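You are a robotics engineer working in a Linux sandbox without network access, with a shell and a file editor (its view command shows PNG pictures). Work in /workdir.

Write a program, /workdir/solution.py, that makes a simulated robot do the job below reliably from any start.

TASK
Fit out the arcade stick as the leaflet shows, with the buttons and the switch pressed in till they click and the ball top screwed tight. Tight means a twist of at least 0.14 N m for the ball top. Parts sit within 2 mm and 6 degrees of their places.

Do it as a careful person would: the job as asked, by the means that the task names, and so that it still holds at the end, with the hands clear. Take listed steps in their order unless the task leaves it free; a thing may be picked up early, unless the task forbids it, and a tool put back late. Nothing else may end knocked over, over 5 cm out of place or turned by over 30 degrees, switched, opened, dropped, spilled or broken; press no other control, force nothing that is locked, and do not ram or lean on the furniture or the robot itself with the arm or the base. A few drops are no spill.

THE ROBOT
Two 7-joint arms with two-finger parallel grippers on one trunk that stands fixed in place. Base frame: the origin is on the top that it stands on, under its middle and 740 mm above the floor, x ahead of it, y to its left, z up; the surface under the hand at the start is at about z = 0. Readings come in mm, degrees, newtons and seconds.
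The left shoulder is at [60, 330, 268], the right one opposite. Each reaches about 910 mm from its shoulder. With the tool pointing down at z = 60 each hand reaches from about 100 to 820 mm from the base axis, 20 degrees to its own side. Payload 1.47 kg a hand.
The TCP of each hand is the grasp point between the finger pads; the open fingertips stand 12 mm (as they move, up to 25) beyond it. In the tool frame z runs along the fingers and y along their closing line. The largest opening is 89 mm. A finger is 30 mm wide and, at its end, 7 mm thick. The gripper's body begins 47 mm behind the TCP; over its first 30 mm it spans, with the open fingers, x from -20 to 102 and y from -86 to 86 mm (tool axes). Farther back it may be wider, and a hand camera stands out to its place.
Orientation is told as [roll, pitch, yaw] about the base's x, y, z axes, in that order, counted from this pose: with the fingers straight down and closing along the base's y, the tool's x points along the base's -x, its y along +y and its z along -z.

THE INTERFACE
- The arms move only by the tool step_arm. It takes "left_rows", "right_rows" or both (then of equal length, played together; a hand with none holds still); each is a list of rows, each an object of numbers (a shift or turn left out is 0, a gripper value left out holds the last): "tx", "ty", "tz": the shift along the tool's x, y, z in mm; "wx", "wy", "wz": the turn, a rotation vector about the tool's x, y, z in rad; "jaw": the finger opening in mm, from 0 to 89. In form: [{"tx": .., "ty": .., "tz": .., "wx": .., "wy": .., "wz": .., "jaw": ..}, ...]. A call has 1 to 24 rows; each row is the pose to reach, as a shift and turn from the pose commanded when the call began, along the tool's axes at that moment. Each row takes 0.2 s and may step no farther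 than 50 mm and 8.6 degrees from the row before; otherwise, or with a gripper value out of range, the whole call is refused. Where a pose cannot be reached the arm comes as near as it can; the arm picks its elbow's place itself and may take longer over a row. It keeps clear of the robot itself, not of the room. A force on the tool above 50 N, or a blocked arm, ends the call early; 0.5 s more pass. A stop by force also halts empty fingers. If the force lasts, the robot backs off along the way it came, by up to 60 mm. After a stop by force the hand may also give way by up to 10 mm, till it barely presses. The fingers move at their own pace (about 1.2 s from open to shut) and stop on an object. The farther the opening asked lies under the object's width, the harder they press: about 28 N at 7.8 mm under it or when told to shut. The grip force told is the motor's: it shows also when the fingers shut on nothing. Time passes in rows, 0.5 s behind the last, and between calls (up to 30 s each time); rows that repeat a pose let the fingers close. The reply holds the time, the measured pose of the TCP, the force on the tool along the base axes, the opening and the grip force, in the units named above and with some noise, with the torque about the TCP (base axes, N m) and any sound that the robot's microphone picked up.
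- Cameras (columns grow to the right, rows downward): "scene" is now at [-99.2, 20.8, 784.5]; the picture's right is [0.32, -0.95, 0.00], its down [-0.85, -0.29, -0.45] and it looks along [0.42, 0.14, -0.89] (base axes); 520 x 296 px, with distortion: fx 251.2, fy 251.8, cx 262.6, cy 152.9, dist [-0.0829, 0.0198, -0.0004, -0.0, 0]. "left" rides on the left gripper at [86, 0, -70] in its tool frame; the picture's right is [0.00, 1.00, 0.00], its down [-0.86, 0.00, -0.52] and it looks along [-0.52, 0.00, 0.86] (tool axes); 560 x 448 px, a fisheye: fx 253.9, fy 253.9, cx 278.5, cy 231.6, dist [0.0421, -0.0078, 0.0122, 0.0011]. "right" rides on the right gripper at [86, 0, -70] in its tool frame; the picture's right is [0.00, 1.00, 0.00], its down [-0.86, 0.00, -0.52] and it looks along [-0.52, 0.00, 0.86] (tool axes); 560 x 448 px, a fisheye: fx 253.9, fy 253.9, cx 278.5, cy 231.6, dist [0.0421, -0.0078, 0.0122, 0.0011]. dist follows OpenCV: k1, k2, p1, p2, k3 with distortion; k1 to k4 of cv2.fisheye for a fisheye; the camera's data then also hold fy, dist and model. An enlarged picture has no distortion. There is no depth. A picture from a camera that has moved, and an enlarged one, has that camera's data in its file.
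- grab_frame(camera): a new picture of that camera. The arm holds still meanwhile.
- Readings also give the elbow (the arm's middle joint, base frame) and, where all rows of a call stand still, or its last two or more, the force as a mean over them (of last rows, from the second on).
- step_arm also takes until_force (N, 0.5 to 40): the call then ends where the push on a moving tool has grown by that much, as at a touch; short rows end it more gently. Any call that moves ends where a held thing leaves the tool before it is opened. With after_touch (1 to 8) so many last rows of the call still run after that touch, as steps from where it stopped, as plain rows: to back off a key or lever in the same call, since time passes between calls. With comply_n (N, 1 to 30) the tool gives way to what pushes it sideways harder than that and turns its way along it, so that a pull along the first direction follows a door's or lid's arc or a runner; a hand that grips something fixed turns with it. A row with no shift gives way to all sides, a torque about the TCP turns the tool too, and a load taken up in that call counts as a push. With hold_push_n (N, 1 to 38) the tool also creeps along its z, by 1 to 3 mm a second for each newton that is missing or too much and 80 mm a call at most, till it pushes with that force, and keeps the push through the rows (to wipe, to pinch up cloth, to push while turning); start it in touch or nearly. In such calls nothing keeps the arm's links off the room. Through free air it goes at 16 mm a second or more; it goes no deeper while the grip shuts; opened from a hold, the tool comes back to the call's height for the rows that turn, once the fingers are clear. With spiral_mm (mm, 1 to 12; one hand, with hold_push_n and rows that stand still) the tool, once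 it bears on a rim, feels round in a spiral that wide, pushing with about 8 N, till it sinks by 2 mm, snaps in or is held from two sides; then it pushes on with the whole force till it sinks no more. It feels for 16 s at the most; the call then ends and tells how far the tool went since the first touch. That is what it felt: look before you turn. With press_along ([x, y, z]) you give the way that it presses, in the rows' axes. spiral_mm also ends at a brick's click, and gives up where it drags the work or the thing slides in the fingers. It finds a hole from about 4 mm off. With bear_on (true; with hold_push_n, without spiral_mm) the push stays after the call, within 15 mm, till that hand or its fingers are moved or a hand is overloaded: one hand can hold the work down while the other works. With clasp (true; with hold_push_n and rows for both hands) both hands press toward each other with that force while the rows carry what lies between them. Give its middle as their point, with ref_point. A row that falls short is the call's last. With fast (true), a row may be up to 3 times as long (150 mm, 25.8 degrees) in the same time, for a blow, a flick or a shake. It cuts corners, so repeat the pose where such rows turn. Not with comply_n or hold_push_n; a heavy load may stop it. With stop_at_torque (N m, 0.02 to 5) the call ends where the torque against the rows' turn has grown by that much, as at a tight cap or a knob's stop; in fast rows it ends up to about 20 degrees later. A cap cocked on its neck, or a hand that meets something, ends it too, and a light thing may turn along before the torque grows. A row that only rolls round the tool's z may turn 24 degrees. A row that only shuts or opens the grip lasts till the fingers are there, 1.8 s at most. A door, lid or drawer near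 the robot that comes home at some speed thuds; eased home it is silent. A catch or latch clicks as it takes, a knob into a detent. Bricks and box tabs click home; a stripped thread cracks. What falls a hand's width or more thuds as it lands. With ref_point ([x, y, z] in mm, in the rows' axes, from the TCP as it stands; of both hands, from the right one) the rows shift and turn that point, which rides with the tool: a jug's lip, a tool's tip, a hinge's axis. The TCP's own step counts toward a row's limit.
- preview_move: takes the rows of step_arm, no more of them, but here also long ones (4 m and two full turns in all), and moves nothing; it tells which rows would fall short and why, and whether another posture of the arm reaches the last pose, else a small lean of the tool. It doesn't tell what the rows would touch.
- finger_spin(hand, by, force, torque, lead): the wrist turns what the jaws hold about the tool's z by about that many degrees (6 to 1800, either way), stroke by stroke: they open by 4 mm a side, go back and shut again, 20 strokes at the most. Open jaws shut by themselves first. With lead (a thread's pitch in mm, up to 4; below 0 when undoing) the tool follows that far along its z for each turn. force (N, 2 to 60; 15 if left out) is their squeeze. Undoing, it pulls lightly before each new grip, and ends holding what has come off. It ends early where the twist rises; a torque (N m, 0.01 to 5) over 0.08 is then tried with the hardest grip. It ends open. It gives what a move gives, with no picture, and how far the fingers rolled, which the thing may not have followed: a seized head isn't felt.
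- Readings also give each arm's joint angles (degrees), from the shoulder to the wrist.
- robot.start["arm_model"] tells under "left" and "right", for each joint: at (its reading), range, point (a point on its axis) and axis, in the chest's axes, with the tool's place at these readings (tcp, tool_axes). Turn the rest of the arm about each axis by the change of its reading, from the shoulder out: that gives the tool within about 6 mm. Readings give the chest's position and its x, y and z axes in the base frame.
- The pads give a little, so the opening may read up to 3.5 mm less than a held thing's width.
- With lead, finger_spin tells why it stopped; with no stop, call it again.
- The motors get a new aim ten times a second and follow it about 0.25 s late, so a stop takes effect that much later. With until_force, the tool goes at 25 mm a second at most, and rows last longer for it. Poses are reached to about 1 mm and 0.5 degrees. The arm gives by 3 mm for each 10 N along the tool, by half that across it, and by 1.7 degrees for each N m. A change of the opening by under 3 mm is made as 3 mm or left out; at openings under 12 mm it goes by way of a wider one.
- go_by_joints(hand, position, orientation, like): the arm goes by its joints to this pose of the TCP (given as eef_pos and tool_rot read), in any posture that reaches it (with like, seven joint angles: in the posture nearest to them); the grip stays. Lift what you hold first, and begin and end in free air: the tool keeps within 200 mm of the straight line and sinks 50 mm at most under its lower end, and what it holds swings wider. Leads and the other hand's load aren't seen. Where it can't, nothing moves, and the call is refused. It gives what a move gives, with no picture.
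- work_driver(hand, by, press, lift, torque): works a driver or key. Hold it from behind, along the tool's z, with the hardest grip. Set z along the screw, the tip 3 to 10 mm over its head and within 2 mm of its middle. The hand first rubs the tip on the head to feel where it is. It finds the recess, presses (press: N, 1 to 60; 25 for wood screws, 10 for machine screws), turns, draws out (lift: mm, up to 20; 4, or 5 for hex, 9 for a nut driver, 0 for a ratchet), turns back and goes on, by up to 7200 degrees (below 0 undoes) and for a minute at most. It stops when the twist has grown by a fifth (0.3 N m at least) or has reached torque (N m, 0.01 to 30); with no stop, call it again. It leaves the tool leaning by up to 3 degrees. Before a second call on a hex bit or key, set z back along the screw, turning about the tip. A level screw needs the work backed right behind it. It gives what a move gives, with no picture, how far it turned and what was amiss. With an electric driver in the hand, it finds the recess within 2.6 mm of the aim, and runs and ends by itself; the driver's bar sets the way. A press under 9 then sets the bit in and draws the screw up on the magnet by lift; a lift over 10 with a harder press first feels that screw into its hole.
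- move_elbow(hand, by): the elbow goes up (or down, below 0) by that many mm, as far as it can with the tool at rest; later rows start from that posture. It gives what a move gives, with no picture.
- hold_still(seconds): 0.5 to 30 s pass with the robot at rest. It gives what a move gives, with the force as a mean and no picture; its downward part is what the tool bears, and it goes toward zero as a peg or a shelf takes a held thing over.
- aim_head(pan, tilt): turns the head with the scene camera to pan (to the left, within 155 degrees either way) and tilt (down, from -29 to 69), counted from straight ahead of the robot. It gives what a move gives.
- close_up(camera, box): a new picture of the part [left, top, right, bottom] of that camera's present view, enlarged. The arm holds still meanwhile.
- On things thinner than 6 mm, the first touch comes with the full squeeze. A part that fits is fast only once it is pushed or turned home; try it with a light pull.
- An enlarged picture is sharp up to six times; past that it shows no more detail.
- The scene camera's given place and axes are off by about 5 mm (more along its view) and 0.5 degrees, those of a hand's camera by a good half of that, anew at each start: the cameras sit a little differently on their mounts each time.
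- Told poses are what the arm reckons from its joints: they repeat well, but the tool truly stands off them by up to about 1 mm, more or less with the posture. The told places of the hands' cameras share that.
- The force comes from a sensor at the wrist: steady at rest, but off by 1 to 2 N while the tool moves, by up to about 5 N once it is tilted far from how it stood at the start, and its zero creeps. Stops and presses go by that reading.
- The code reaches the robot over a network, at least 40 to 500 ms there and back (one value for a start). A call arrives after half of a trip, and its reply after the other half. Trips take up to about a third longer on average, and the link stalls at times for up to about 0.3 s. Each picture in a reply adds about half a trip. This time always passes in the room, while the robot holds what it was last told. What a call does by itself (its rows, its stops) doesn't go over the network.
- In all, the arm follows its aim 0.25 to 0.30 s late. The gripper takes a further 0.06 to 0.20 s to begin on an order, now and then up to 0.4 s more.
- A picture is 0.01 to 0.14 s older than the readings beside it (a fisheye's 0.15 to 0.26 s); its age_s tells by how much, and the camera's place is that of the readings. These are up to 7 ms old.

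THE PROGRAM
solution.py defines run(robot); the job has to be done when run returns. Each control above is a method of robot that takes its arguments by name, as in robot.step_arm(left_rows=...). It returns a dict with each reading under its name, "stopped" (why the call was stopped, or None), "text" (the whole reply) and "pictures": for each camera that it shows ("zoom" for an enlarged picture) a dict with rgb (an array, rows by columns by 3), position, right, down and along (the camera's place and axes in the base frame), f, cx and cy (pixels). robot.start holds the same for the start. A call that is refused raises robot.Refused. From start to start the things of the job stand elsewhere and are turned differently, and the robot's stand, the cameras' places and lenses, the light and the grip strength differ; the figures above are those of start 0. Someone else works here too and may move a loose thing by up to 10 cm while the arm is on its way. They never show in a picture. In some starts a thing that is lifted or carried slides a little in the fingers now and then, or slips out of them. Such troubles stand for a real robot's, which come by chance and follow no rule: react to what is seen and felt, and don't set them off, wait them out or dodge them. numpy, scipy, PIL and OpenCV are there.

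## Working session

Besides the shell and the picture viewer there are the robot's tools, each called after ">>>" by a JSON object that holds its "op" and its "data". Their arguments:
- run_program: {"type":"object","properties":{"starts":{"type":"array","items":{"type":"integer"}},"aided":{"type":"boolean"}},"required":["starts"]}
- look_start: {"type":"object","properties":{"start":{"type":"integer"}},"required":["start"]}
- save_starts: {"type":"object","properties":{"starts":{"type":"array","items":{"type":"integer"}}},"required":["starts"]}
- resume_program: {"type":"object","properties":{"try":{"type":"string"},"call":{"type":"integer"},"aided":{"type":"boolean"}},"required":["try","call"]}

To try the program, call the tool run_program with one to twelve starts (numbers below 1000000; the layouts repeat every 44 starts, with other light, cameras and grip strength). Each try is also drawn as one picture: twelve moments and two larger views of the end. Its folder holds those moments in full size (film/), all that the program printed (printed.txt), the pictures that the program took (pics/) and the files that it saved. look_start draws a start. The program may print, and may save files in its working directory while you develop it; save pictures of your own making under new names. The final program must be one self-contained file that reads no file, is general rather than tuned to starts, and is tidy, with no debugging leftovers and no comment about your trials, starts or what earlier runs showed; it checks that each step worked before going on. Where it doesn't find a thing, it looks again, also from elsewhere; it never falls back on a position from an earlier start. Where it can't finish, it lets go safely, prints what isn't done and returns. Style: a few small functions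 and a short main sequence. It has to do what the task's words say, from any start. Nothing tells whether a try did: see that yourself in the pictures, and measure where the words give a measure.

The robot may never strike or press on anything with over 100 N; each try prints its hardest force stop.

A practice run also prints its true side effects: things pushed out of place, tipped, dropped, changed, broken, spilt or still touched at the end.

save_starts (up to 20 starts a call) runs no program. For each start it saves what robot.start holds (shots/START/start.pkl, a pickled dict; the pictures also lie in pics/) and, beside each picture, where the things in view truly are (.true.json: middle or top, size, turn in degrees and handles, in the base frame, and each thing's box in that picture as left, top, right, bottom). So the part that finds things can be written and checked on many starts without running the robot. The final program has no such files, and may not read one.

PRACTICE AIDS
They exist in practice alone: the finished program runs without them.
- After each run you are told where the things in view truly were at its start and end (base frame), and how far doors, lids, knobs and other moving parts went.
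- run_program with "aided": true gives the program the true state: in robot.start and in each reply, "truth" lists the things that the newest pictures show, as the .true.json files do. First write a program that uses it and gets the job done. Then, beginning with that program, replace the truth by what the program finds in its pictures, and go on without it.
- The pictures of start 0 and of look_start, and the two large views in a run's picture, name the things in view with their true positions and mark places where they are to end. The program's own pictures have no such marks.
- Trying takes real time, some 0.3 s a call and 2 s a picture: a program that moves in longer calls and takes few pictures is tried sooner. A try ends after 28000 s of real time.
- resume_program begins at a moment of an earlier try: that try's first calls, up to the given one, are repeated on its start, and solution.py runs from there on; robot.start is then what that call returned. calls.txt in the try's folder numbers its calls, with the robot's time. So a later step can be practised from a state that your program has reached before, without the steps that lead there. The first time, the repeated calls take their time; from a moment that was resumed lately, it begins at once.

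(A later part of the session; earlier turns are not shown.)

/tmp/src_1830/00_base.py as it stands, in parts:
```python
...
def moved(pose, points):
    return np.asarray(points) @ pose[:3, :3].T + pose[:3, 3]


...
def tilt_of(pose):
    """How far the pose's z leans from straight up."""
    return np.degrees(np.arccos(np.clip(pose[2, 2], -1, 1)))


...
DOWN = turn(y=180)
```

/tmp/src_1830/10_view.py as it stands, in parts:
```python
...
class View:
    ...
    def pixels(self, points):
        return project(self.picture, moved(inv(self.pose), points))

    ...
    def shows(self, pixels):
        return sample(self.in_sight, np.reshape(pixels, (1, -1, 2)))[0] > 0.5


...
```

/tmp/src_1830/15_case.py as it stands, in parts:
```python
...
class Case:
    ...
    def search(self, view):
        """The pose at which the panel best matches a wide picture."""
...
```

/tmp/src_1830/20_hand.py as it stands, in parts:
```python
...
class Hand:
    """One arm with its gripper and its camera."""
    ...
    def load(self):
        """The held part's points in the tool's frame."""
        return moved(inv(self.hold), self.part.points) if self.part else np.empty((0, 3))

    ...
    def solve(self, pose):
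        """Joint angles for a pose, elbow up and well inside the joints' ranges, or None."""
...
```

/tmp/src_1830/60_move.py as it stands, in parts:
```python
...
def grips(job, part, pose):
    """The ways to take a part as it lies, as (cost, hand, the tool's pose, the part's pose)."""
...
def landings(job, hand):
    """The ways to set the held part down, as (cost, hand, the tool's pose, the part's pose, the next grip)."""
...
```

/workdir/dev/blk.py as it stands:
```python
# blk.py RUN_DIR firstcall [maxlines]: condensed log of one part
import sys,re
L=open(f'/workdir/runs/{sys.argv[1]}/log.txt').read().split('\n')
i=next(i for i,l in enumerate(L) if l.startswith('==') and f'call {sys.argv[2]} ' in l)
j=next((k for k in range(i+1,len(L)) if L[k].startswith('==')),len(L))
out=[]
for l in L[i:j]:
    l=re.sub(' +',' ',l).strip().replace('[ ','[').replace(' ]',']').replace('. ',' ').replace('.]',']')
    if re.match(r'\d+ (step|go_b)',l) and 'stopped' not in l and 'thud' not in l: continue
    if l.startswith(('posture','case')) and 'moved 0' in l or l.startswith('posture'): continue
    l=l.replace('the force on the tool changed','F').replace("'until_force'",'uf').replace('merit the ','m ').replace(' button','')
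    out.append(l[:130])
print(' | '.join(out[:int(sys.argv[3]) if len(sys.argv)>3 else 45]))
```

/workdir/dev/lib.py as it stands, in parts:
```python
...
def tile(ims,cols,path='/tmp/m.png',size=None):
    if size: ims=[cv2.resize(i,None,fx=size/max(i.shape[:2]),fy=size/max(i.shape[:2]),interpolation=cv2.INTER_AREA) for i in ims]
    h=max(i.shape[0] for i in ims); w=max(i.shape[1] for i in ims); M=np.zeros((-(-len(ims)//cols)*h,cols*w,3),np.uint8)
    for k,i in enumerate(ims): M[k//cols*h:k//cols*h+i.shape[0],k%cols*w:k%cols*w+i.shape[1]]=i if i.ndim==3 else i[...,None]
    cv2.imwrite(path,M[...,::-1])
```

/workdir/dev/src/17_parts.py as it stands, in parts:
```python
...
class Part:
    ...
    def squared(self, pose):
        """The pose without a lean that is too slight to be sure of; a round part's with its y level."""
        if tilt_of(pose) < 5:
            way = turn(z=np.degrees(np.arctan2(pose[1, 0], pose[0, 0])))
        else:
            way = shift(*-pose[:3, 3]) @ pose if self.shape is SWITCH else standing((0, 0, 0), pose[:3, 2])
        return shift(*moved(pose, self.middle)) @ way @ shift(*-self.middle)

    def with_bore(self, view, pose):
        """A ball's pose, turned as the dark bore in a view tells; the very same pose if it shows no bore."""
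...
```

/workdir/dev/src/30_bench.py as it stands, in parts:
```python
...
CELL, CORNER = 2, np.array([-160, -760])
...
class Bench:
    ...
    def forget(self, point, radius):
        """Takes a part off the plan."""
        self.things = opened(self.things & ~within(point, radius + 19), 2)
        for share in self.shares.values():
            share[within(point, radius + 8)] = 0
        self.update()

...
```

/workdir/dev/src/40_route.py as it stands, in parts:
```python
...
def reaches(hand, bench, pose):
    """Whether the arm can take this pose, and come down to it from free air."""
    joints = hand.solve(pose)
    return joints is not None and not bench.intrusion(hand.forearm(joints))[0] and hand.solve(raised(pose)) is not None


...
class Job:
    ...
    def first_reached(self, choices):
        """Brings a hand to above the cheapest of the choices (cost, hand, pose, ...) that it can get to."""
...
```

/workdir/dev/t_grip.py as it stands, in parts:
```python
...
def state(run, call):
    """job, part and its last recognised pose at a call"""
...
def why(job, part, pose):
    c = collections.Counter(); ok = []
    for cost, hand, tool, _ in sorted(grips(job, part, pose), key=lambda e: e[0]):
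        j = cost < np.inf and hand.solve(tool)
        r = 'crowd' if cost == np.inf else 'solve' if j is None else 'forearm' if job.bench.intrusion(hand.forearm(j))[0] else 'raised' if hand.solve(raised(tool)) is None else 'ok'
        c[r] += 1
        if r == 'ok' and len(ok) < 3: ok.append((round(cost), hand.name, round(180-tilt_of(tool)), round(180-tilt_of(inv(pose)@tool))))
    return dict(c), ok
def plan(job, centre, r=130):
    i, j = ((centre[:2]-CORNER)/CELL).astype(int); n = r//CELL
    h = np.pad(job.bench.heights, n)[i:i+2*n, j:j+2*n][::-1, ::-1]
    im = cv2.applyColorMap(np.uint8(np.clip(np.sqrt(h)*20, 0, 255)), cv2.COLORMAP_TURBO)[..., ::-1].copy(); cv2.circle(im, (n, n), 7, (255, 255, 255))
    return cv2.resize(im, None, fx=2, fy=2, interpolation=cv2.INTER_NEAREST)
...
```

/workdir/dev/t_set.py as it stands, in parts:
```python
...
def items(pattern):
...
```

>>> {"op": "run_program", "data": {"starts": [1,3,7,8,17,19], "aided": true}}

```text
start 1: the program ran to its end; ended at 2576 s after 1489 calls; force stops 0; side effects: none; picture: runs/032_start1/film.png
truly, at the start (base frame, mm): shaft sleeve middle [347.0, 313.0, 6.0], turned 0.0 degrees; dust washer middle [284.0, 200.0, 13.0], turned 91.0 degrees; large arcade button middle [413.0, -381.0, 14.0], turned -104.0 degrees; large arcade button middle [123.0, -27.0, 14.0], turned 138.0 degrees; large arcade button middle [298.0, -426.0, 14.0], turned 45.0 degrees; large arcade button middle [140.0, 104.0, 14.0], turned 118.0 degrees; large arcade button middle [473.0, -318.0, 14.0], turned 0.0 degrees; large arcade button middle [406.0, -252.0, 18.0], turned 20.0 degrees; large arcade button middle [398.0, 257.0, 18.0], turned -65.0 degrees; large arcade button middle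 [439.0, -57.0, 14.0], turned 172.0 degrees; small arcade button middle [144.0, -157.0, 14.0], turned 87.0 degrees; small arcade button middle [423.0, 25.0, 14.0], turned -50.0 degrees; small arcade button middle [23.0, -171.0, 14.0], turned -43.0 degrees; rocker switch middle [296.0, -261.0, 12.0], turned -43.0 degrees; ball top middle [55.0, 217.0, 17.0], turned -180.0 degrees; kitting tray middle [308.0, -274.0, 4.0], turned -90.0 degrees
truly, at the end (base frame, mm): shaft sleeve middle [278.0, 58.0, 68.0], turned 111.0 degrees; dust washer middle [286.0, 201.0, 13.0], turned 71.0 degrees; large arcade button middle [296.0, -32.0, 50.0], turned 38.0 degrees; large arcade button middle [345.0, 297.0, 21.0], turned 97.0 degrees; large arcade button middle [298.0, -426.0, 14.0], turned 45.0 degrees; large arcade button middle [140.0, 104.0, 14.0], turned 118.0 degrees; large arcade button middle [473.0, -318.0, 14.0], turned 0.0 degrees; large arcade button middle [405.0, -253.0, 18.0], turned 19.0 degrees; large arcade button middle [333.0, 228.0, 18.0], turned -67.0 degrees; large arcade button middle [310.0, -71.0, 50.0], turned -162.0 degrees; small arcade button middle [144.0, -157.0, 14.0], turned 87.0 degrees; small arcade button middle [421.0, 24.0, 14.0], turned -50.0 degrees; small arcade button middle [358.0, -54.0, 50.0], turned 77.0 degrees; rocker switch middle [266.0, -110.0, 43.0], turned -44.0 degrees; ball top middle [55.0, 217.0, 17.0], turned -180.0 degrees; arcade stick case middle [290.0, -30.0, 46.0], turned -90.0 degrees
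the blue large button [(np.str_('rim'), 92), (np.str_('wall'), 254)] 435 ok
the red large button [(np.str_('rim'), 451), (np.str_('leaflet'), 518)] 600 ok
the purple switch [(np.str_('wall'), 658), (np.str_('panel'), 781)] 956 FAIL it is nowhere to be seen
the white small button [(np.str_('rim'), 1000), (np.str_('part'), 1067)] 1170 ok
the black sleeve [(np.str_('wall'), 1265), (np.str_('wall'), 1339)] 1489 ok

start 3: the program ran to its end; ended at 1836 s after 1086 calls; force stops 0; side effects: none; picture: runs/032_start3/film.png
truly, at the start (base frame, mm): shaft sleeve middle [246.0, 167.0, 20.0], turned 11.0 degrees; dust washer middle [308.0, 128.0, 13.0], turned 90.0 degrees; large arcade button middle [366.0, -438.0, 14.0], turned 46.0 degrees; large arcade button middle [128.0, -54.0, 14.0], turned -58.0 degrees; large arcade button middle [488.0, -255.0, 14.0], turned 117.0 degrees; large arcade button middle [54.0, 169.0, 14.0], turned 34.0 degrees; large arcade button middle [474.0, -82.0, 14.0], turned 89.0 degrees; large arcade button middle [177.0, -154.0, 14.0], turned 41.0 degrees; large arcade button middle [158.0, 7.0, 14.0], turned -143.0 degrees; large arcade button middle [270.0, -420.0, 14.0], turned 140.0 degrees; small arcade button middle [516.0, -424.0, 14.0], turned -76.0 degrees; small arcade button middle [142.0, 139.0, 14.0], turned -150.0 degrees; small arcade button middle [431.0, -372.0, 18.0], turned 40.0 degrees; rocker switch middle [292.0, -334.0, 12.0], turned 78.0 degrees; ball top middle [504.0, 198.0, 17.0], turned 110.0 degrees; leaflet middle [624.0, -73.0, 133.0], turned -89.0 degrees
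truly, at the end (base frame, mm): shaft sleeve middle [328.0, 8.0, 68.0], turned 130.0 degrees; dust washer middle [328.0, 8.0, 56.0], turned -37.0 degrees; large arcade button middle [366.0, -438.0, 14.0], turned 46.0 degrees; large arcade button middle [128.0, -54.0, 14.0], turned -58.0 degrees; large arcade button middle [65.0, 56.0, 16.0], turned -174.0 degrees; large arcade button middle [54.0, 169.0, 14.0], turned 34.0 degrees; large arcade button middle [360.0, -160.0, 50.0], turned -152.0 degrees; large arcade button middle [354.0, -199.0, 50.0], turned -129.0 degrees; large arcade button middle [146.0, -10.0, 14.0], turned -159.0 degrees; large arcade button middle [270.0, -420.0, 14.0], turned 140.0 degrees; small arcade button middle [516.0, -424.0, 14.0], turned -76.0 degrees; small arcade button middle [421.0, -304.0, 18.0], turned -146.0 degrees; small arcade button middle [435.0, -372.0, 18.0], turned 40.0 degrees; rocker switch middle [406.0, 32.0, 51.0], turned -90.0 degrees; ball top middle [504.0, 198.0, 17.0], turned 110.0 degrees; arcade stick case middle [340.0, -80.0, 46.0], turned -90.0 degrees
the yellow large button [(np.str_('panel'), 89), (np.str_('wall'), 154)] 194 ok
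the green large button [(np.str_('panel'), 218), (np.str_('panel'), 310)] 346 ok
the orange small button [(np.str_('wall'), 372)] 681 FAIL it has failed too often
the purple switch [(np.str_('wall'), 739), (np.str_('wall'), 841)] 938 ok
the black sleeve [] 964 ok
the black washer [(np.str_('panel'), 979)] 1086 ok

start 7: the program ran to its end; ended at 2914 s after 1654 calls; force stops 0; side effects: none; picture: runs/032_start7/film.png
truly, at the start (base frame, mm): shaft sleeve middle [618.0, 275.0, 16.0], turned 157.0 degrees; dust washer middle [324.0, 234.0, 13.0], turned 90.0 degrees; large arcade button middle [175.0, -326.0, 14.0], turned -76.0 degrees; large arcade button middle [382.0, 370.0, 14.0], turned -162.0 degrees; large arcade button middle [479.0, -226.0, 18.0], turned 160.0 degrees; large arcade button middle [448.0, 254.0, 18.0], turned -175.0 degrees; large arcade button middle [576.0, -298.0, 14.0], turned 128.0 degrees; large arcade button middle [326.0, -369.0, 14.0], turned 45.0 degrees; large arcade button middle [479.0, 36.0, 14.0], turned 24.0 degrees; large arcade button middle [139.0, -40.0, 14.0], turned -161.0 degrees; small arcade button middle [245.0, -321.0, 14.0], turned -125.0 degrees; small arcade button middle [135.0, 217.0, 14.0], turned -127.0 degrees; small arcade button middle [290.0, -187.0, 18.0], turned 148.0 degrees; rocker switch middle [380.0, -325.0, 8.0], turned -22.0 degrees; ball top middle [557.0, 354.0, 17.0], turned 74.0 degrees; kitting tray middle [382.0, -212.0, 4.0], turned -88.0 degrees
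truly, at the end (base frame, mm): shaft sleeve middle [330.0, 182.0, 6.0], turned -63.0 degrees; dust washer middle [336.0, 227.0, 15.0], turned 65.0 degrees; large arcade button middle [175.0, -326.0, 14.0], turned -76.0 degrees; large arcade button middle [382.0, 370.0, 14.0], turned -162.0 degrees; large arcade button middle [481.0, -226.0, 18.0], turned 159.0 degrees; large arcade button middle [317.0, -18.0, 50.0], turned -157.0 degrees; large arcade button middle [303.0, 21.0, 50.0], turned -178.0 degrees; large arcade button middle [397.0, 185.0, 14.0], turned 85.0 degrees; large arcade button middle [483.0, 38.0, 14.0], turned 24.0 degrees; large arcade button middle [139.0, -40.0, 14.0], turned -161.0 degrees; small arcade button middle [407.0, -76.0, 50.0], turned -139.0 degrees; small arcade button middle [135.0, 217.0, 14.0], turned -127.0 degrees; small arcade button middle [304.0, -207.0, 18.0], turned 42.0 degrees; rocker switch middle [403.0, 136.0, 51.0], turned -89.0 degrees; ball top middle [325.0, 111.0, 101.0], turned 173.0 degrees; arcade stick case middle [338.0, 23.0, 46.0], turned -89.0 degrees
the yellow large button [(np.str_('leaflet'), 91), (np.str_('wall'), 117)] 243 ok
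the green large button [(np.str_('wall'), 261), (np.str_('panel'), 331)] 364 ok
the white small button [(np.str_('wall'), 451)] 571 ok
the purple switch [(np.str_('wall'), 667), (np.str_('wall'), 774)] 894 ok
the black sleeve [(np.str_('rim'), 929), (np.str_('wall'), 1060)] 1491 FAIL it has failed too often
the red ball [(np.str_('panel'), 1513), (np.str_('panel'), 1570)] 1654 ok

start 8: the program ran to its end; ended at 2990 s after 1700 calls; force stops 0; side effects: none; picture: runs/032_start8/film.png
truly, at the start (base frame, mm): shaft sleeve middle [240.0, 550.0, 16.0], turned -132.0 degrees; dust washer middle [324.0, 434.0, 13.0], turned 90.0 degrees; large arcade button middle [413.0, -149.0, 14.0], turned -45.0 degrees; large arcade button middle [306.0, 571.0, 14.0], turned 60.0 degrees; large arcade button middle [135.0, -28.0, 14.0], turned 139.0 degrees; large arcade button middle [519.0, 521.0, 14.0], turned -19.0 degrees; large arcade button middle [214.0, -7.0, 14.0], turned -83.0 degrees; large arcade button middle [188.0, 266.0, 14.0], turned 161.0 degrees; large arcade button middle [507.0, 610.0, 14.0], turned -69.0 degrees; large arcade button middle [476.0, 9.0, 18.0], turned 165.0 degrees; small arcade button middle [419.0, -2.0, 18.0], turned 142.0 degrees; small arcade button middle [469.0, 369.0, 14.0], turned 62.0 degrees; small arcade button middle [365.0, -15.0, 18.0], turned 26.0 degrees; rocker switch middle [92.0, 154.0, 8.0], turned 8.0 degrees; ball top middle [136.0, 512.0, 17.0], turned -111.0 degrees; purple thumb cap middle [263.0, 732.0, 13.0], turned -90.0 degrees
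truly, at the end (base frame, mm): shaft sleeve middle [329.0, 308.0, 68.0], turned 43.0 degrees; dust washer middle [329.0, 308.0, 56.0], turned 34.0 degrees; large arcade button middle [306.0, 571.0, 14.0], turned 60.0 degrees; large arcade button middle [135.0, -28.0, 14.0], turned 139.0 degrees; large arcade button middle [519.0, 521.0, 14.0], turned -19.0 degrees; large arcade button middle [214.0, -7.0, 14.0], turned -83.0 degrees; large arcade button middle [188.0, 266.0, 14.0], turned 161.0 degrees; large arcade button middle [507.0, 610.0, 14.0], turned -69.0 degrees; large arcade button middle [313.0, 101.0, 50.0], turned 173.0 degrees; small arcade button middle [287.0, -75.0, 19.0], turned -127.0 degrees; small arcade button middle [469.0, 369.0, 14.0], turned 62.0 degrees; rocker switch middle [92.0, 154.0, 8.0], turned 8.0 degrees; ball top middle [177.0, 128.0, 17.0], turned -105.0 degrees; arcade stick case middle [340.0, 220.0, 46.0], turned -90.0 degrees; kitting tray middle [377.0, -21.0, 4.0], turned -92.0 degrees; kitting tray middle [352.0, 465.0, 9.0], turned -90.0 degrees
the blue large button [(np.str_('panel'), 90), (np.str_('part'), 252)] 504 ok
the red large button [(np.str_('wall'), 519), (np.str_('wall'), 616)] 746 ok
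the white small button [(np.str_('panel'), 761), (np.str_('wall'), 825)] 946 ok
the black sleeve [(np.str_('wall'), 965), (np.str_('panel'), 1041)] 1095 ok
the black washer [(np.str_('wall'), 1110), (np.str_('rim'), 1288)] 1428 ok
budget

start 17: the program ran to its end; ended at 2783 s after 1388 calls; force stops 0; side effects: none; picture: runs/032_start17/film.png
truly, at the start (base frame, mm): shaft sleeve middle [197.0, 329.0, 23.0], turned 77.0 degrees; dust washer middle [224.0, 234.0, 13.0], turned 90.0 degrees; large arcade button middle [189.0, -315.0, 14.0], turned -3.0 degrees; large arcade button middle [80.0, 43.0, 14.0], turned -138.0 degrees; large arcade button middle [205.0, -370.0, 14.0], turned 109.0 degrees; large arcade button middle [511.0, 277.0, 14.0], turned -35.0 degrees; large arcade button middle [359.0, -342.0, 14.0], turned -155.0 degrees; large arcade button middle [-18.0, -214.0, 14.0], turned 22.0 degrees; large arcade button middle [102.0, 160.0, 14.0], turned -15.0 degrees; large arcade button middle [374.0, -28.0, 14.0], turned 51.0 degrees; small arcade button middle [102.0, -162.0, 14.0], turned 73.0 degrees; small arcade button middle [3.0, 227.0, 14.0], turned -89.0 degrees; small arcade button middle [372.0, -91.0, 14.0], turned -65.0 degrees; rocker switch middle [100.0, -93.0, 8.0], turned 128.0 degrees; ball top middle [43.0, 148.0, 17.0], turned 4.0 degrees; leaflet middle [535.0, -10.0, 133.0], turned -90.0 degrees
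truly, at the end (base frame, mm): shaft sleeve middle [197.0, 329.0, 23.0], turned 77.0 degrees; dust washer middle [224.0, 234.0, 13.0], turned 90.0 degrees; large arcade button middle [8.0, -92.0, 14.0], turned -39.0 degrees; large arcade button middle [73.0, 48.0, 14.0], turned -129.0 degrees; large arcade button middle [205.0, -370.0, 14.0], turned 109.0 degrees; large arcade button middle [511.0, 277.0, 14.0], turned -35.0 degrees; large arcade button middle [260.0, -60.0, 50.0], turned 64.0 degrees; large arcade button middle [-18.0, -214.0, 14.0], turned 22.0 degrees; large arcade button middle [246.0, 18.0, 50.0], turned 161.0 degrees; large arcade button middle [374.0, -28.0, 14.0], turned 51.0 degrees; small arcade button middle [102.0, -162.0, 14.0], turned 73.0 degrees; small arcade button middle [308.0, -42.0, 50.0], turned -78.0 degrees; small arcade button middle [372.0, -91.0, 14.0], turned -65.0 degrees; rocker switch middle [76.0, -146.0, 11.0], turned 70.0 degrees; ball top middle [114.0, 2.0, 17.0], turned 70.0 degrees; arcade stick case middle [240.0, 20.0, 46.0], turned -90.0 degrees
the blue large button [(np.str_('part'), 242), (np.str_('leaflet'), 322)] 434 ok
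the yellow large button [(np.str_('panel'), 452), (np.str_('mast'), 772)] 846 ok
the purple switch [(np.str_('wall'), 906)] 1014 FAIL it is nowhere to be seen
the orange small button [(np.str_('wall'), 1115), (np.str_('panel'), 1199)] 1230 ok
the red ball [(np.str_('mast'), 1268)] 1388 FAIL it has failed too often

start 19: the program ran to its end; ended at 2164 s after 1241 calls; force stops 0; side effects: none; picture: runs/032_start19/film.png
truly, at the start (base frame, mm): shaft sleeve middle [530.0, 311.0, 16.0], turned 137.0 degrees; dust washer middle [343.0, 226.0, 13.0], turned 86.0 degrees; large arcade button middle [408.0, -178.0, 18.0], turned 140.0 degrees; large arcade button middle [109.0, 157.0, 14.0], turned 37.0 degrees; large arcade button middle [197.0, -236.0, 14.0], turned 47.0 degrees; large arcade button middle [493.0, 113.0, 14.0], turned 5.0 degrees; large arcade button middle [272.0, -256.0, 18.0], turned 55.0 degrees; large arcade button middle [255.0, -350.0, 14.0], turned 119.0 degrees; large arcade button middle [192.0, 134.0, 14.0], turned -104.0 degrees; large arcade button middle [320.0, -358.0, 14.0], turned 5.0 degrees; small arcade button middle [171.0, -21.0, 14.0], turned 91.0 degrees; small arcade button middle [224.0, 375.0, 14.0], turned -121.0 degrees; small arcade button middle [490.0, -230.0, 14.0], turned 0.0 degrees; rocker switch middle [409.0, -338.0, 8.0], turned -96.0 degrees; ball top middle [438.0, 393.0, 17.0], turned -168.0 degrees; kitting tray middle [360.0, -216.0, 4.0], turned -88.0 degrees
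truly, at the end (base frame, mm): shaft sleeve middle [328.0, 108.0, 68.0], turned 54.0 degrees; dust washer middle [343.0, 226.0, 13.0], turned 85.0 degrees; large arcade button middle [407.0, -178.0, 18.0], turned 140.0 degrees; large arcade button middle [360.0, -21.0, 50.0], turned 75.0 degrees; large arcade button middle [197.0, -236.0, 14.0], turned 47.0 degrees; large arcade button middle [450.0, 266.0, 20.0], turned -54.0 degrees; large arcade button middle [271.0, -254.0, 18.0], turned 59.0 degrees; large arcade button middle [354.0, -99.0, 50.0], turned 146.0 degrees; large arcade button middle [192.0, 134.0, 14.0], turned -104.0 degrees; large arcade button middle [185.0, 212.0, 14.0], turned 148.0 degrees; small arcade button middle [165.0, -162.0, 14.0], turned 110.0 degrees; small arcade button middle [224.0, 375.0, 14.0], turned -121.0 degrees; small arcade button middle [408.0, -80.0, 50.0], turned 43.0 degrees; rocker switch middle [406.0, 132.0, 51.0], turned 90.0 degrees; ball top middle [438.0, 393.0, 17.0], turned -168.0 degrees; arcade stick case middle [340.0, 20.0, 46.0], turned -90.0 degrees
the red large button [(np.str_('rim'), 154), (np.str_('wall'), 231)] 313 ok
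the green large button [(np.str_('wall'), 337), (np.str_('wall'), 404)] 509 ok
the white small button [(np.str_('wall'), 580), (np.str_('leaflet'), 655)] 785 ok
the purple switch [(np.str_('wall'), 826), (np.str_('rim'), 932)] 1054 ok
the black sleeve [(np.str_('part'), 1074), (np.str_('wall'), 1189)] 1241 ok
```

```bash
cd /workdir; sed -i 's/^i=next.*/i=max(i for i,l in enumerate(L) if l.startswith("==") and f"call {sys.argv[2]} " in l)/' dev/blk.py; python dev/blk.py 032_start3 372 50; echo; python dev/blk.py 032_start7 1060 40; echo; python dev/blk.py 032_start17 906 20; echo; python dev/blk.py 032_start17 1268 24; echo; grep "^==" runs/032_start8/log.txt | tail -3
```

```text
== drop wall the orange small call 372 [422 -250 0] | 373 step {} [419.4 -251.2 146.8] F [0.3 -0.1 0.8] w 40.5 thud

== drop wall the black sleeve call 1060 [304 194 0]

== drop wall the purple switch call 906 [130 -16 0] | 907 step {} [131.1 -17.3 147.1] F [0.6 -0.4 0.7] w 30.1 thud

== drop mast the red ball call 1268 [90 42 0]

== the red ball call 1477 t=2571
== drop panel the red ball call 1529  [400. 264.   0.]
== the red ball call 1532 t=2673
```

```bash
cd /workdir && python dev/blk.py 032_start3 374 50; echo; python dev/blk.py 032_start7 1062 44; echo; python dev/blk.py 032_start17 908 20; echo; python dev/blk.py 032_start17 1270 24; echo; python dev/blk.py 032_start8 1532 30
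```

```text
== the red ball call 1532 t=2673 | m red ball 1.00 | m red large 0.80 | inspect 1536 [400.8 263.5 55] left [401.1 266.3 55.4] t0.0 | bore None tilt 0 [-0.9 -0.7 0] tilt 32 | confirm 1541 [401.6 266.4 56] t0.0 moved [0.5 0.1 0.5] err [-0.4 -0.6 0.6] tilt 32 | bore None tilt 0 [0.6 -0.6 0.6] tilt 32 | picked 1545 left hold [-0.1 0.2 35.1] t179.9 lean 0 w 33.2 | bore 32.6 off tilt 116 [-0.1 0.7 0.1] tilt 116 | shown 1550 [-9.3 3.1 32.3] t147.4 | ~ swing 1553 left it found no way [9 -37 -1 156 89 80 -118] -> [60 -26 0 152 0 71 17] [178.6 123.3 154.9] | ~ swing 1554 left it found no way [9 -37 -1 156 89 80 -118] -> [60 -18 0 133 0 83 17] [209.3 69.9 230] | ~ swing 1556 left it found no way [9 -37 -1 156 89 80 -118] -> [60 -26 0 152 0 71 17] [178.6 123.3 154.9] | ~ swing 1558 left it found no way [9 -37 -1 156 89 80 -118] -> [60 -18 0 133 0 83 17] [209.3 69.9 230] | ~ swing 1559 left it found no way [9 -37 -1 156 89 80 -118] -> [60 -19 0 112 0 104 17] [209.3 69.9 360] | ~ swing 1561 left it found no way [9 -37 -1 156 89 80 -118] -> [60 -26 0 152 0 71 17] [178.6 123.3 154.9] | ~ swing 1563 left it found no way [9 -37 -1 156 89 80 -118] -> [60 -19 0 112 0 104 17] [209.3 69.9 360] | 1567 step {uf: 2.5} [179.1 124 35.5] F [0 1 0.8] w 33.2 stopped in row 9 (left hand): F | m red ball 0.92 | m red large 0.84 | inspect 1573 [176 128 0] left [176.8 126.2 -1.5] t0.0 | bore None tilt 0 [-1.2 1.2 -1.9] tilt 0 | confirm 1578 [177.9 125.5 0.2] t0.0 moved [1.1 -0.7 1.7] err [-0.1 0.5 -0.2] tilt 0 | bore None tilt 0 [-0.1 0.5 -0.2] tilt 0 | picked 1582 left hold [4.9 -1.4 34.5] t165.2 lean 15 w 33.6 | 1585 step {uf: 2.5} [181.4 128.1 34.7] F [0 1 1.1] w 33.6 stopped in row 9 (left hand): F | m red ball 0.97 | m red large 0.84 | inspect 1591 [176 128 0] left [174.5 126.3 -1.6] t0.0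 | bore None tilt 0 [-2.5 -1.7 -2] tilt 0Traceback (most recent call last):
  File "/workdir/dev/blk.py", line 4, in <module>
    i=max(i for i,l in enumerate(L) if l.startswith("==") and f"call {sys.argv[2]} " in l)
ValueError: max() iterable argument is empty
Traceback (most recent call last):
  File "/workdir/dev/blk.py", line 4, in <module>
    i=max(i for i,l in enumerate(L) if l.startswith("==") and f"call {sys.argv[2]} " in l)
ValueError: max() iterable argument is empty
Traceback (most recent call last):
  File "/workdir/dev/blk.py", line 4, in <module>
    i=max(i for i,l in enumerate(L) if l.startswith("==") and f"call {sys.argv[2]} " in l)
ValueError: max() iterable argument is empty
Traceback (most recent call last):
  File "/workdir/dev/blk.py", line 4, in <module>
    i=max(i for i,l in enumerate(L) if l.startswith("==") and f"call {sys.argv[2]} " in l)
ValueError: max() iterable argument is empty
```

```bash
cd /workdir && python - <<'EOF'
s=open('dev/blk.py').read().split('\n')
s[3]='i=next(i for i,l in enumerate(L) if l.startswith("==") and "drop" not in l[:8] and int(re.search(r"call (\\d+)",l)[1])>=int(sys.argv[2]))'
s.insert(-2,"out=[re.sub(r' step .*: F$',' F',l) for l in out if not l.startswith('m ') or 'M' in sys.argv]")
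open('dev/blk.py','w').write('\n'.join(s))
EOF
python dev/blk.py 032_start3 373 40; echo; python dev/blk.py 032_start7 1061 34; echo; python dev/blk.py 032_start17 907 12 M; echo; python dev/blk.py 032_start17 1269 14; echo; python dev/blk.py 032_start8 1532 200 | tr '|' '\n' | tail -n +19 | grep "picked\|!\|shown" | tr '\n' '|'
```

```text
== the orange small call 375 t=606 | inspect 379 [419.5 -251.2 0] None | survey 421 [340.5 -78.9 0] t0.0 | inspect 429 [418 -304 2] right [418.2 -304.9 30.5] t179.3 | confirm 434 [419 -304.9 31.6] t179.5 moved [0.7 -0 1.1] err [0.9 0.1 0.1] tilt 180 | picked 438 right hold [-0 -6.1 -1.2] t0.2 lean 0 w 26.8 | ! 438 set_down no hand gets there | ! 438 set_down no hand gets there | 439 F | inspect 445 [420.1 -299.4 0] right [419.3 -304.3 31.5] t179.2 | confirm 450 [419.2 -304.9 30.8] t178.9 moved [-0.1 -0.6 -0.7] err [0.1 -0.1 -0.7] tilt 180 | picked 454 right hold [0.1 6.1 -2] t0.2 lean 1 w 26.8 | ! 454 set_down no hand gets there | ! 454 set_down no hand gets there | 455 F | inspect 461 [425 -305 0] right [419.4 -305.5 31.6] t179.2 | confirm 466 [419.6 -305.3 31.3] t179.2 moved [0.2 0.2 -0.3] err [0.5 0.8 -0.2] tilt 180 | picked 470 right hold [-1.4 -5.4 -0.8] t0.2 lean 1 w 26.8 | ! 470 set_down no hand gets there | ! 470 set_down no hand gets there | 471 F | inspect 477 [425.5 -304.4 0] right [419.2 -304.7 31.1] t179.2 | confirm 482 [419.3 -304.9 31] t179.8 moved [0.1 -0.2 -0.1] err [0.3 0.1 -0.5] tilt 180 | picked 486 right hold [-5.1 3.1 -1.7] t0.4 lean 0 w 26.8 | ! 486 set_down no hand gets there | ! 486 set_down no hand gets there | 487 F | inspect 493 [424 -304 0] right [419.7 -304.9 31.4] t179.1 | confirm 498 [419.8 -305 31.4] t179.8 moved [0.1 -0.1 -0] err [-0.2 0 -0.1] tilt 180 | picked 502 right hold [-5.7 -3.3 -1.5] t0.2 lean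 0 w 26.4 | ! 502 set_down no hand gets there | ! 502 set_down no hand gets there | 503 F | inspect 509 [425.7 -304.3 0] right [420.1 -304.4 31.3] t179.2 | confirm 514 [420.2 -304.1 30.9] t178.5 moved [0.1 0.3 -0.3] err [-0.2 0.9 -0.6] tilt 180 | picked 518 right hold [-0.2 -6.1 -1.5] t0.4 lean 1 w 26.8 | ! 518 set_down no hand gets there | ! 518 set_down no hand gets there | 519 F | inspect 525 [424.5 -299.8 0] right [420.2 -304.1 31] t179.5

== the black sleeve call 1063 t=1822 | inspect 1070 [302.8 195.5 0] left [342.4 189.5 7.6] t96.5 | confirm 1075 [315.7 175 6.8] t89.7 moved [-0.6 1.8 2.7] err [-0.6 0.2 0.9] tilt 90 | 1077 F | ! 1077 pick_up the fingers do not get round it | inspect 1082 [329.3 181.4 0] left [317.8 175 3.2] t88.5 | ! 1082 pick_up no hand gets there | inspect 1085 [331.5 182.3 0] left [344.5 188.8 9.2] t93.0 | confirm 1096 [315.8 175.1 6.8] t90.2 moved [-0.9 -0.1 -0.8] err [-0.5 0.2 0.7] tilt 90 | 1098 F | ! 1098 pick_up the fingers do not get round it | inspect 1106 [330.6 182 0] left [316.2 173.4 4.2] t86.7 | confirm 1111 [315.9 175.2 6.8] t89.3 moved [-0.3 1.8 2.6] err [-0.4 0.4 0.9] tilt 90 | 1113 F | ! 1113 pick_up the fingers do not get round it | inspect 1118 [329.6 181.1 0] left [318.6 175.8 3.8] t93.0 | ! 1118 pick_up no hand gets there | inspect 1121 [332.4 182.7 0] None | survey 1166 [341.1 20.3 0] t0.0 | inspect 1173 [346 224 2] left [342.4 189 5.9] t82.8 | ! 1173 pick_up no hand gets there | inspect 1179 [328.3 182.8 2] left [315.8 174.7 6.3] t88.5 | ! 1179 pick_up no hand gets there | inspect 1182 [329.4 182.1 2] None | survey 1227 [339.5 20.2 0] t0.0 | inspect 1230 [344 220 2] None | inspect 1233 [342 186 2] None | inspect 1236 [324 236 2] None | inspect 1242 [416 190 2] None | inspect 1245 [156 -34 2] None | survey 1290 [341.1 20.1 0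] t0.0 | inspect 1294 [344 188 2] left [316.2 175.2 7.1] t88.1 | ! 1294 pick_up no hand gets there | inspect 1297 [329.9 182.6 2] left [343.8 188.8 5.5] t89.6

== the purple switch call 909 t=1849 | m purple switch 0.00 | inspect 913 [131.1 -17.2 0] None | survey 957 [238.8 19.3 0] t0.0 | m purple switch 0.31 | inspect 963 [154 534 2] None | survey 1006 [238.8 19.4 0] t0.0 | m purple switch 0.27 | inspect 1011 [156 528 2] None | m purple switch 0.00 | inspect 1014 [238 532 2] None | ! GAVE UP 1014 it is nowhere to be seen

== the red ball call 1271 t=2534 | inspect 1275 [83.3 37.8 0] None | survey 1319 [240.1 20.7 0] t0.0 | inspect 1322 [372 -28 2] None | inspect 1325 [110 2 2] left [112.3 0.8 -0.4] t0.0 | bore 152.2 off tilt 152 [-1.7 -1.2 -0.8] tilt 151 | ! 1325 pick_up no hand gets there | inspect 1328 [112.3 0.8 2] left [110.9 5.8 -4.7] t0.0 | bore 153.0 off tilt 153 [-3.1 3.8 -5.1] tilt 151 | ! 1328 pick_up no hand gets there | inspect 1331 [110.9 5.8 2] left [112 -1.2 -1.7] t0.0 | bore 151.6 off tilt 152 [-2 -3.2 -2.1] tilt 151 | ! 1331 pick_up no hand gets there | inspect 1334 [112 -1.2 2] left [110.7 6.3 -5.2] t0.0

 picked 1582 left hold [4.9 -1.4 34.5] t165.2 lean 15 w 33.6 | picked 1600 left hold [3.3 -3.3 34.4] t164.9 lean 15 w 34.8 | picked 1618 left hold [3.7 -3.8 34.1] t165.0 lean 15 w 33.6 | picked 1636 left hold [3.5 -3.6 34.6] t164.9 lean 15 w 34.8 | picked 1654 left hold [5 -1.3 33.7] t164.9 lean 15 w 33.6 | picked 1672 left hold [3.4 -3.3 33.9] t165.3 lean 15 w 34.8 | picked 1690 left hold [3.2 -3.3 34.7] t164.9 lean 15 w 33.6 |
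```

```bash
cd /workdir && cat > /tmp/b.py <<'EOF'
__name__='x'
exec(open('/workdir/dev/t_grip.py').read())
job, part, pose, v = state('032_start3', 434); pose = part.squared(pose); job.bench.forget(moved(pose, part.middle), 12)
_, hand, tool, pose = min(grips(job, part, pose), key=lambda e: e[0]); hand.part, hand.hold = part, inv(pose)@tool
L = sorted(landings(job, hand), key=lambda e: e[0]); print(len(L), [round(l[0]) if l[0]<np.inf else 'inf' for l in L[:3]+L[1499:1500]])
print(collections.Counter((l[0]<np.inf, reaches(hand, job.bench, l[2]), any(reaches(a, job.bench, l[4]) for a in job.hands), round(180-tilt_of(l[2])), round(180-tilt_of(l[4]))) for l in L[:1500:5]))
job, part, pose, v = state('032_start17', 1325); pose = part.squared(part.with_bore(v, pose)); job.bench.forget(moved(pose, part.middle), 15); print(why(job, part, pose)); ims=[plan(job, pose[:3,3])]
job, part, pose, v = state('032_start17', 963); b = job.bench
i, j = ((np.array([76,-146])-CORNER)//2); print({c: round(float(s[i-5:i+6, j-5:j+6].mean()),2) for c, s in b.shares.items()}, b.shares['purple'][i-15:i+15, j-15:j+15].max())
H,V,_ = load('/workdir/runs/032_start17/views.pkl')
for v in [v for v in V if 913<v.tag[1]<=957]:
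    u = v.pixels(np.array([76,-146,11.]))
    if v.shows(u).all(): x,y = u.astype(int); ims.append(np.pad(v.picture['rgb'],((30,30),(30,30),(0,0)))[y:y+60, x:x+60])
tile(ims, 8, size=180)
EOF
python /tmp/b.py
```

```text
1608 [785, 800, 806, 'inf']
Counter({(np.False_, False, True, 65, 10): 182, (np.False_, True, True, 65, 10): 54, (np.False_, False, False, 65, 10): 29, (np.True_, False, True, 65, 10): 16, (np.True_, True, True, 65, 10): 14, (np.True_, False, False, 65, 10): 3, (np.True_, True, False, 65, 10): 2})
({'ok': 11, 'solve': 1, 'crowd': 120}, [(2373, 'left', 18, 150), (2391, 'left', 16, 150), (2392, 'right', 16, 150)])
{'table': 0.14, 'tray': 0.0, 'grey': 0.05, 'white': 0.04, 'blue': 0.0, 'purple': 0.0, 'red': 0.0, 'orange': 0.0, 'yellow': 0.0, 'green': 0.0, 'black': 0.74} 0.054712187
```

View /tmp/m.png

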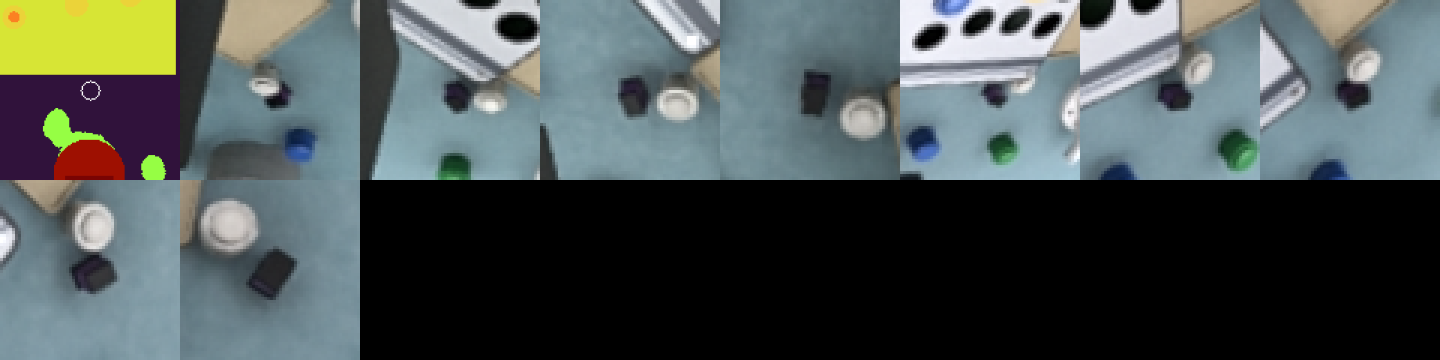

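```bash
cd /workdir && cat > /tmp/b.py <<'EOF'
__name__='x'
exec(open('/workdir/dev/t_grip.py').read())
job, part, pose, v = state('032_start17', 1325); pose = part.squared(part.with_bore(v, pose)); print(pose[:3,3], moved(pose, part.middle))
for f in (0, 1):
    if f: job.bench.forget(moved(pose, part.middle), 15)
    print(why(job, part, pose))
EOF
python /tmp/b.py; grep -A22 "^== the red ball call 1271" runs/032_start17/log.txt | tail -14 | cut -c1-150; grep -n "def mark" -A1 dev/x_dbg.py | head -2
```

```text
[124.17   1.32  27.85] [112.33   0.83  16.23]
({'ok': 11, 'solve': 1, 'crowd': 120}, [(2391, 'left', 16, 150), (2392, 'right', 16, 150), (3355, 'left', 18, 150)])
({'ok': 11, 'solve': 1, 'crowd': 120}, [(2373, 'left', 18, 150), (2391, 'left', 16, 150), (2392, 'right', 16, 150)])
   merit the red large button 0.85
  inspect 1325 [110.   2.   2.] left [112.3   0.8  -0.4] t0.0
  bore 152.2 off tilt 152 [-1.7 -1.2 -0.8] tilt 151
  ! 1325 pick_up no hand gets there
   merit the red ball 0.80
   merit the red large button 0.76
  inspect 1328 [112.3   0.8   2. ] left [110.9   5.8  -4.7] t0.0
  bore 153.0 off tilt 153 [-3.1  3.8 -5.1] tilt 151
  ! 1328 pick_up no hand gets there
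   merit the red ball 0.85
   merit the red large button 0.81
  inspect 1331 [110.9   5.8   2. ] left [112.   -1.2  -1.7] t0.0
  bore 151.6 off tilt 152 [-2.  -3.2 -2.1] tilt 151
  ! 1331 pick_up no hand gets there
20:def mark(p, pose, tag): POSES.append((len(LOG)-1, p.shape.name, p.colour, pose, tag))
21-def err(robot, p, pose):
```

```bash
cd /workdir && cat >> /tmp/b.py <<'EOF'
h = next(h for h in job.hands if h.name == v.hand.name); T = v.tool
h.reading = {h.name+'_eef_pos': T[:3,3], h.name+'_tool_rot': Rotation.from_matrix((T@DOWN)[:3,:3]).as_euler('xyz', degrees=True), h.name+'_grip_width': 70, h.name+'_joint angles': h.solve(T)}
print(T[:3,3], h.solve(T))
Hand.swing = lambda h, j, p=None: print('swing', h.name, j)
lic = leg_is_clear
def leg_is_clear(*a): r = lic(*a); print(int(r), end=''); return r
try: print(job.first_reached(grips(job, part, pose))[1][:3,3])
except NoWay as e: print(e)
EOF
python /tmp/b.py | tail -4; grep -B12 -A3 "inspect 1325" runs/032_start17/log.txt | cut -c1-160; sed -n 1318,1328p runs/032_start17/calls.txt
```

```text
({'ok': 11, 'solve': 1, 'crowd': 120}, [(2373, 'left', 18, 150), (2391, 'left', 16, 150), (2392, 'right', 16, 150)])
[214.8  61.2 155.1] [ 60.01 -26.34   0.   154.8    0.13  51.34  89.83]
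1swing left [ 70.96 -23.46   0.   154.19  23.81  49.2   45.62]
[113.85   4.31  35.68]
    1268 step {'until_force': 8} [ 88.8  42.3 112.1] F [0.8 0.1 0.4] w 34.6  
== drop mast the red ball call 1268  [90. 42.  0.]
== the red ball call 1271 t=2534
   merit the red ball 0.55
   merit the red large button 0.90
  inspect 1275 [83.3 37.8  0. ] None
survey 1319 [240.1  20.7   0. ] t0.0
   merit the red ball 0.69
   merit the red large button 0.96
  inspect 1322 [372. -28.   2.] None
   merit the red ball 1.00
   merit the red large button 0.85
  inspect 1325 [110.   2.   2.] left [112.3   0.8  -0.4] t0.0
  bore 152.2 off tilt 152 [-1.7 -1.2 -0.8] tilt 151
  ! 1325 pick_up no hand gets there
   merit the red ball 0.80
1318 2775.4 s hold_still
1319 2775.8 s close_up
1320 2781.3 s go_by_joints
1321 2782.7 s hold_still
1322 2783.1 s close_up
```

```bash
cd /workdir && cat > /tmp/b.py <<'EOF'
__name__='x'
exec(open('/workdir/dev/t_grip.py').read())
for c in (1325,1328,1331,1334,1337):
    job, part, pose, v = state('032_start17', c); pose = part.squared(pose); job.bench.forget(moved(pose, part.middle), 15); print(c, v.hand.name, v.tool[:3,3], moved(pose, part.middle), why(job, part, pose))
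EOF
python /tmp/b.py; grep -A200 "inspect 1334" runs/032_start17/log.txt | grep -v "merit\|bore" | cut -c1-160 | head -24; grep -c . runs/032_start17/calls.txt
```

```text
1325 left [214.8  61.2 155.1] [112.33   0.83  16.23] ({'crowd': 180}, [])
1328 left [148.1 -60.6 155.5] [110.9   5.8  11.9] ({'crowd': 176}, [])
1331 left [171.6 109.4 154.7] [111.98  -1.24  14.89] ({'crowd': 184}, [])
1334 left [147.8 -62.2 155.2] [110.69   6.28  11.4 ] ({'crowd': 180}, [])
1337 left [ 93.7  -3.7 154.8] [113.06   1.58  18.64] ({'ok': 36, 'crowd': 1116}, [(323, 'left', 0, 0), (323, 'right', 0, 0), (765, 'left', 15, 15)])
  inspect 1334 [112.   -1.2   2. ] left [110.7   6.3  -5.2] t0.0
  ! 1334 pick_up no hand gets there
  inspect 1343 [110.7   6.3   2. ] left [112.2  -1.1  -1.8] t0.0
  ! 1343 pick_up no hand gets there
  inspect 1346 [112.2  -1.1   2. ] left [111.3   3.2  -2.8] t0.0
  ! 1346 pick_up no hand gets there
  inspect 1352 [111.3   3.2   2. ] left [113.6   2.1   0.9] t0.0
  ! 1352 pick_up no hand gets there
  inspect 1355 [113.6   2.1   2. ] left [112.2  -0.9  -1.7] t0.0
  ! 1355 pick_up no hand gets there
  inspect 1358 [112.2  -0.9   2. ] left [111.7   2.7  -2.5] t0.0
  ! 1358 pick_up no hand gets there
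  inspect 1364 [111.7   2.7   2. ] left [113.7   1.8   0.7] t0.0
  ! 1364 pick_up no hand gets there
  inspect 1367 [113.7   1.8   2. ] left [111.9  -1.3  -2. ] t0.0
  ! 1367 pick_up no hand gets there
  inspect 1370 [111.9  -1.3   2. ] left [111.6   3.   -2.7] t0.0
  ! 1370 pick_up no hand gets there
  inspect 1376 [111.6   3.    2. ] left [113.8   2.1   0.4] t0.0
  ! 1376 pick_up no hand gets there
  inspect 1379 [113.8   2.1   2. ] left [112.2  -1.   -1.4] t0.0
  ! 1379 pick_up no hand gets there
  inspect 1382 [112.2  -1.    2. ] left [111.7   2.9  -2.4] t0.0
  ! 1382 pick_up no hand gets there
1322
```

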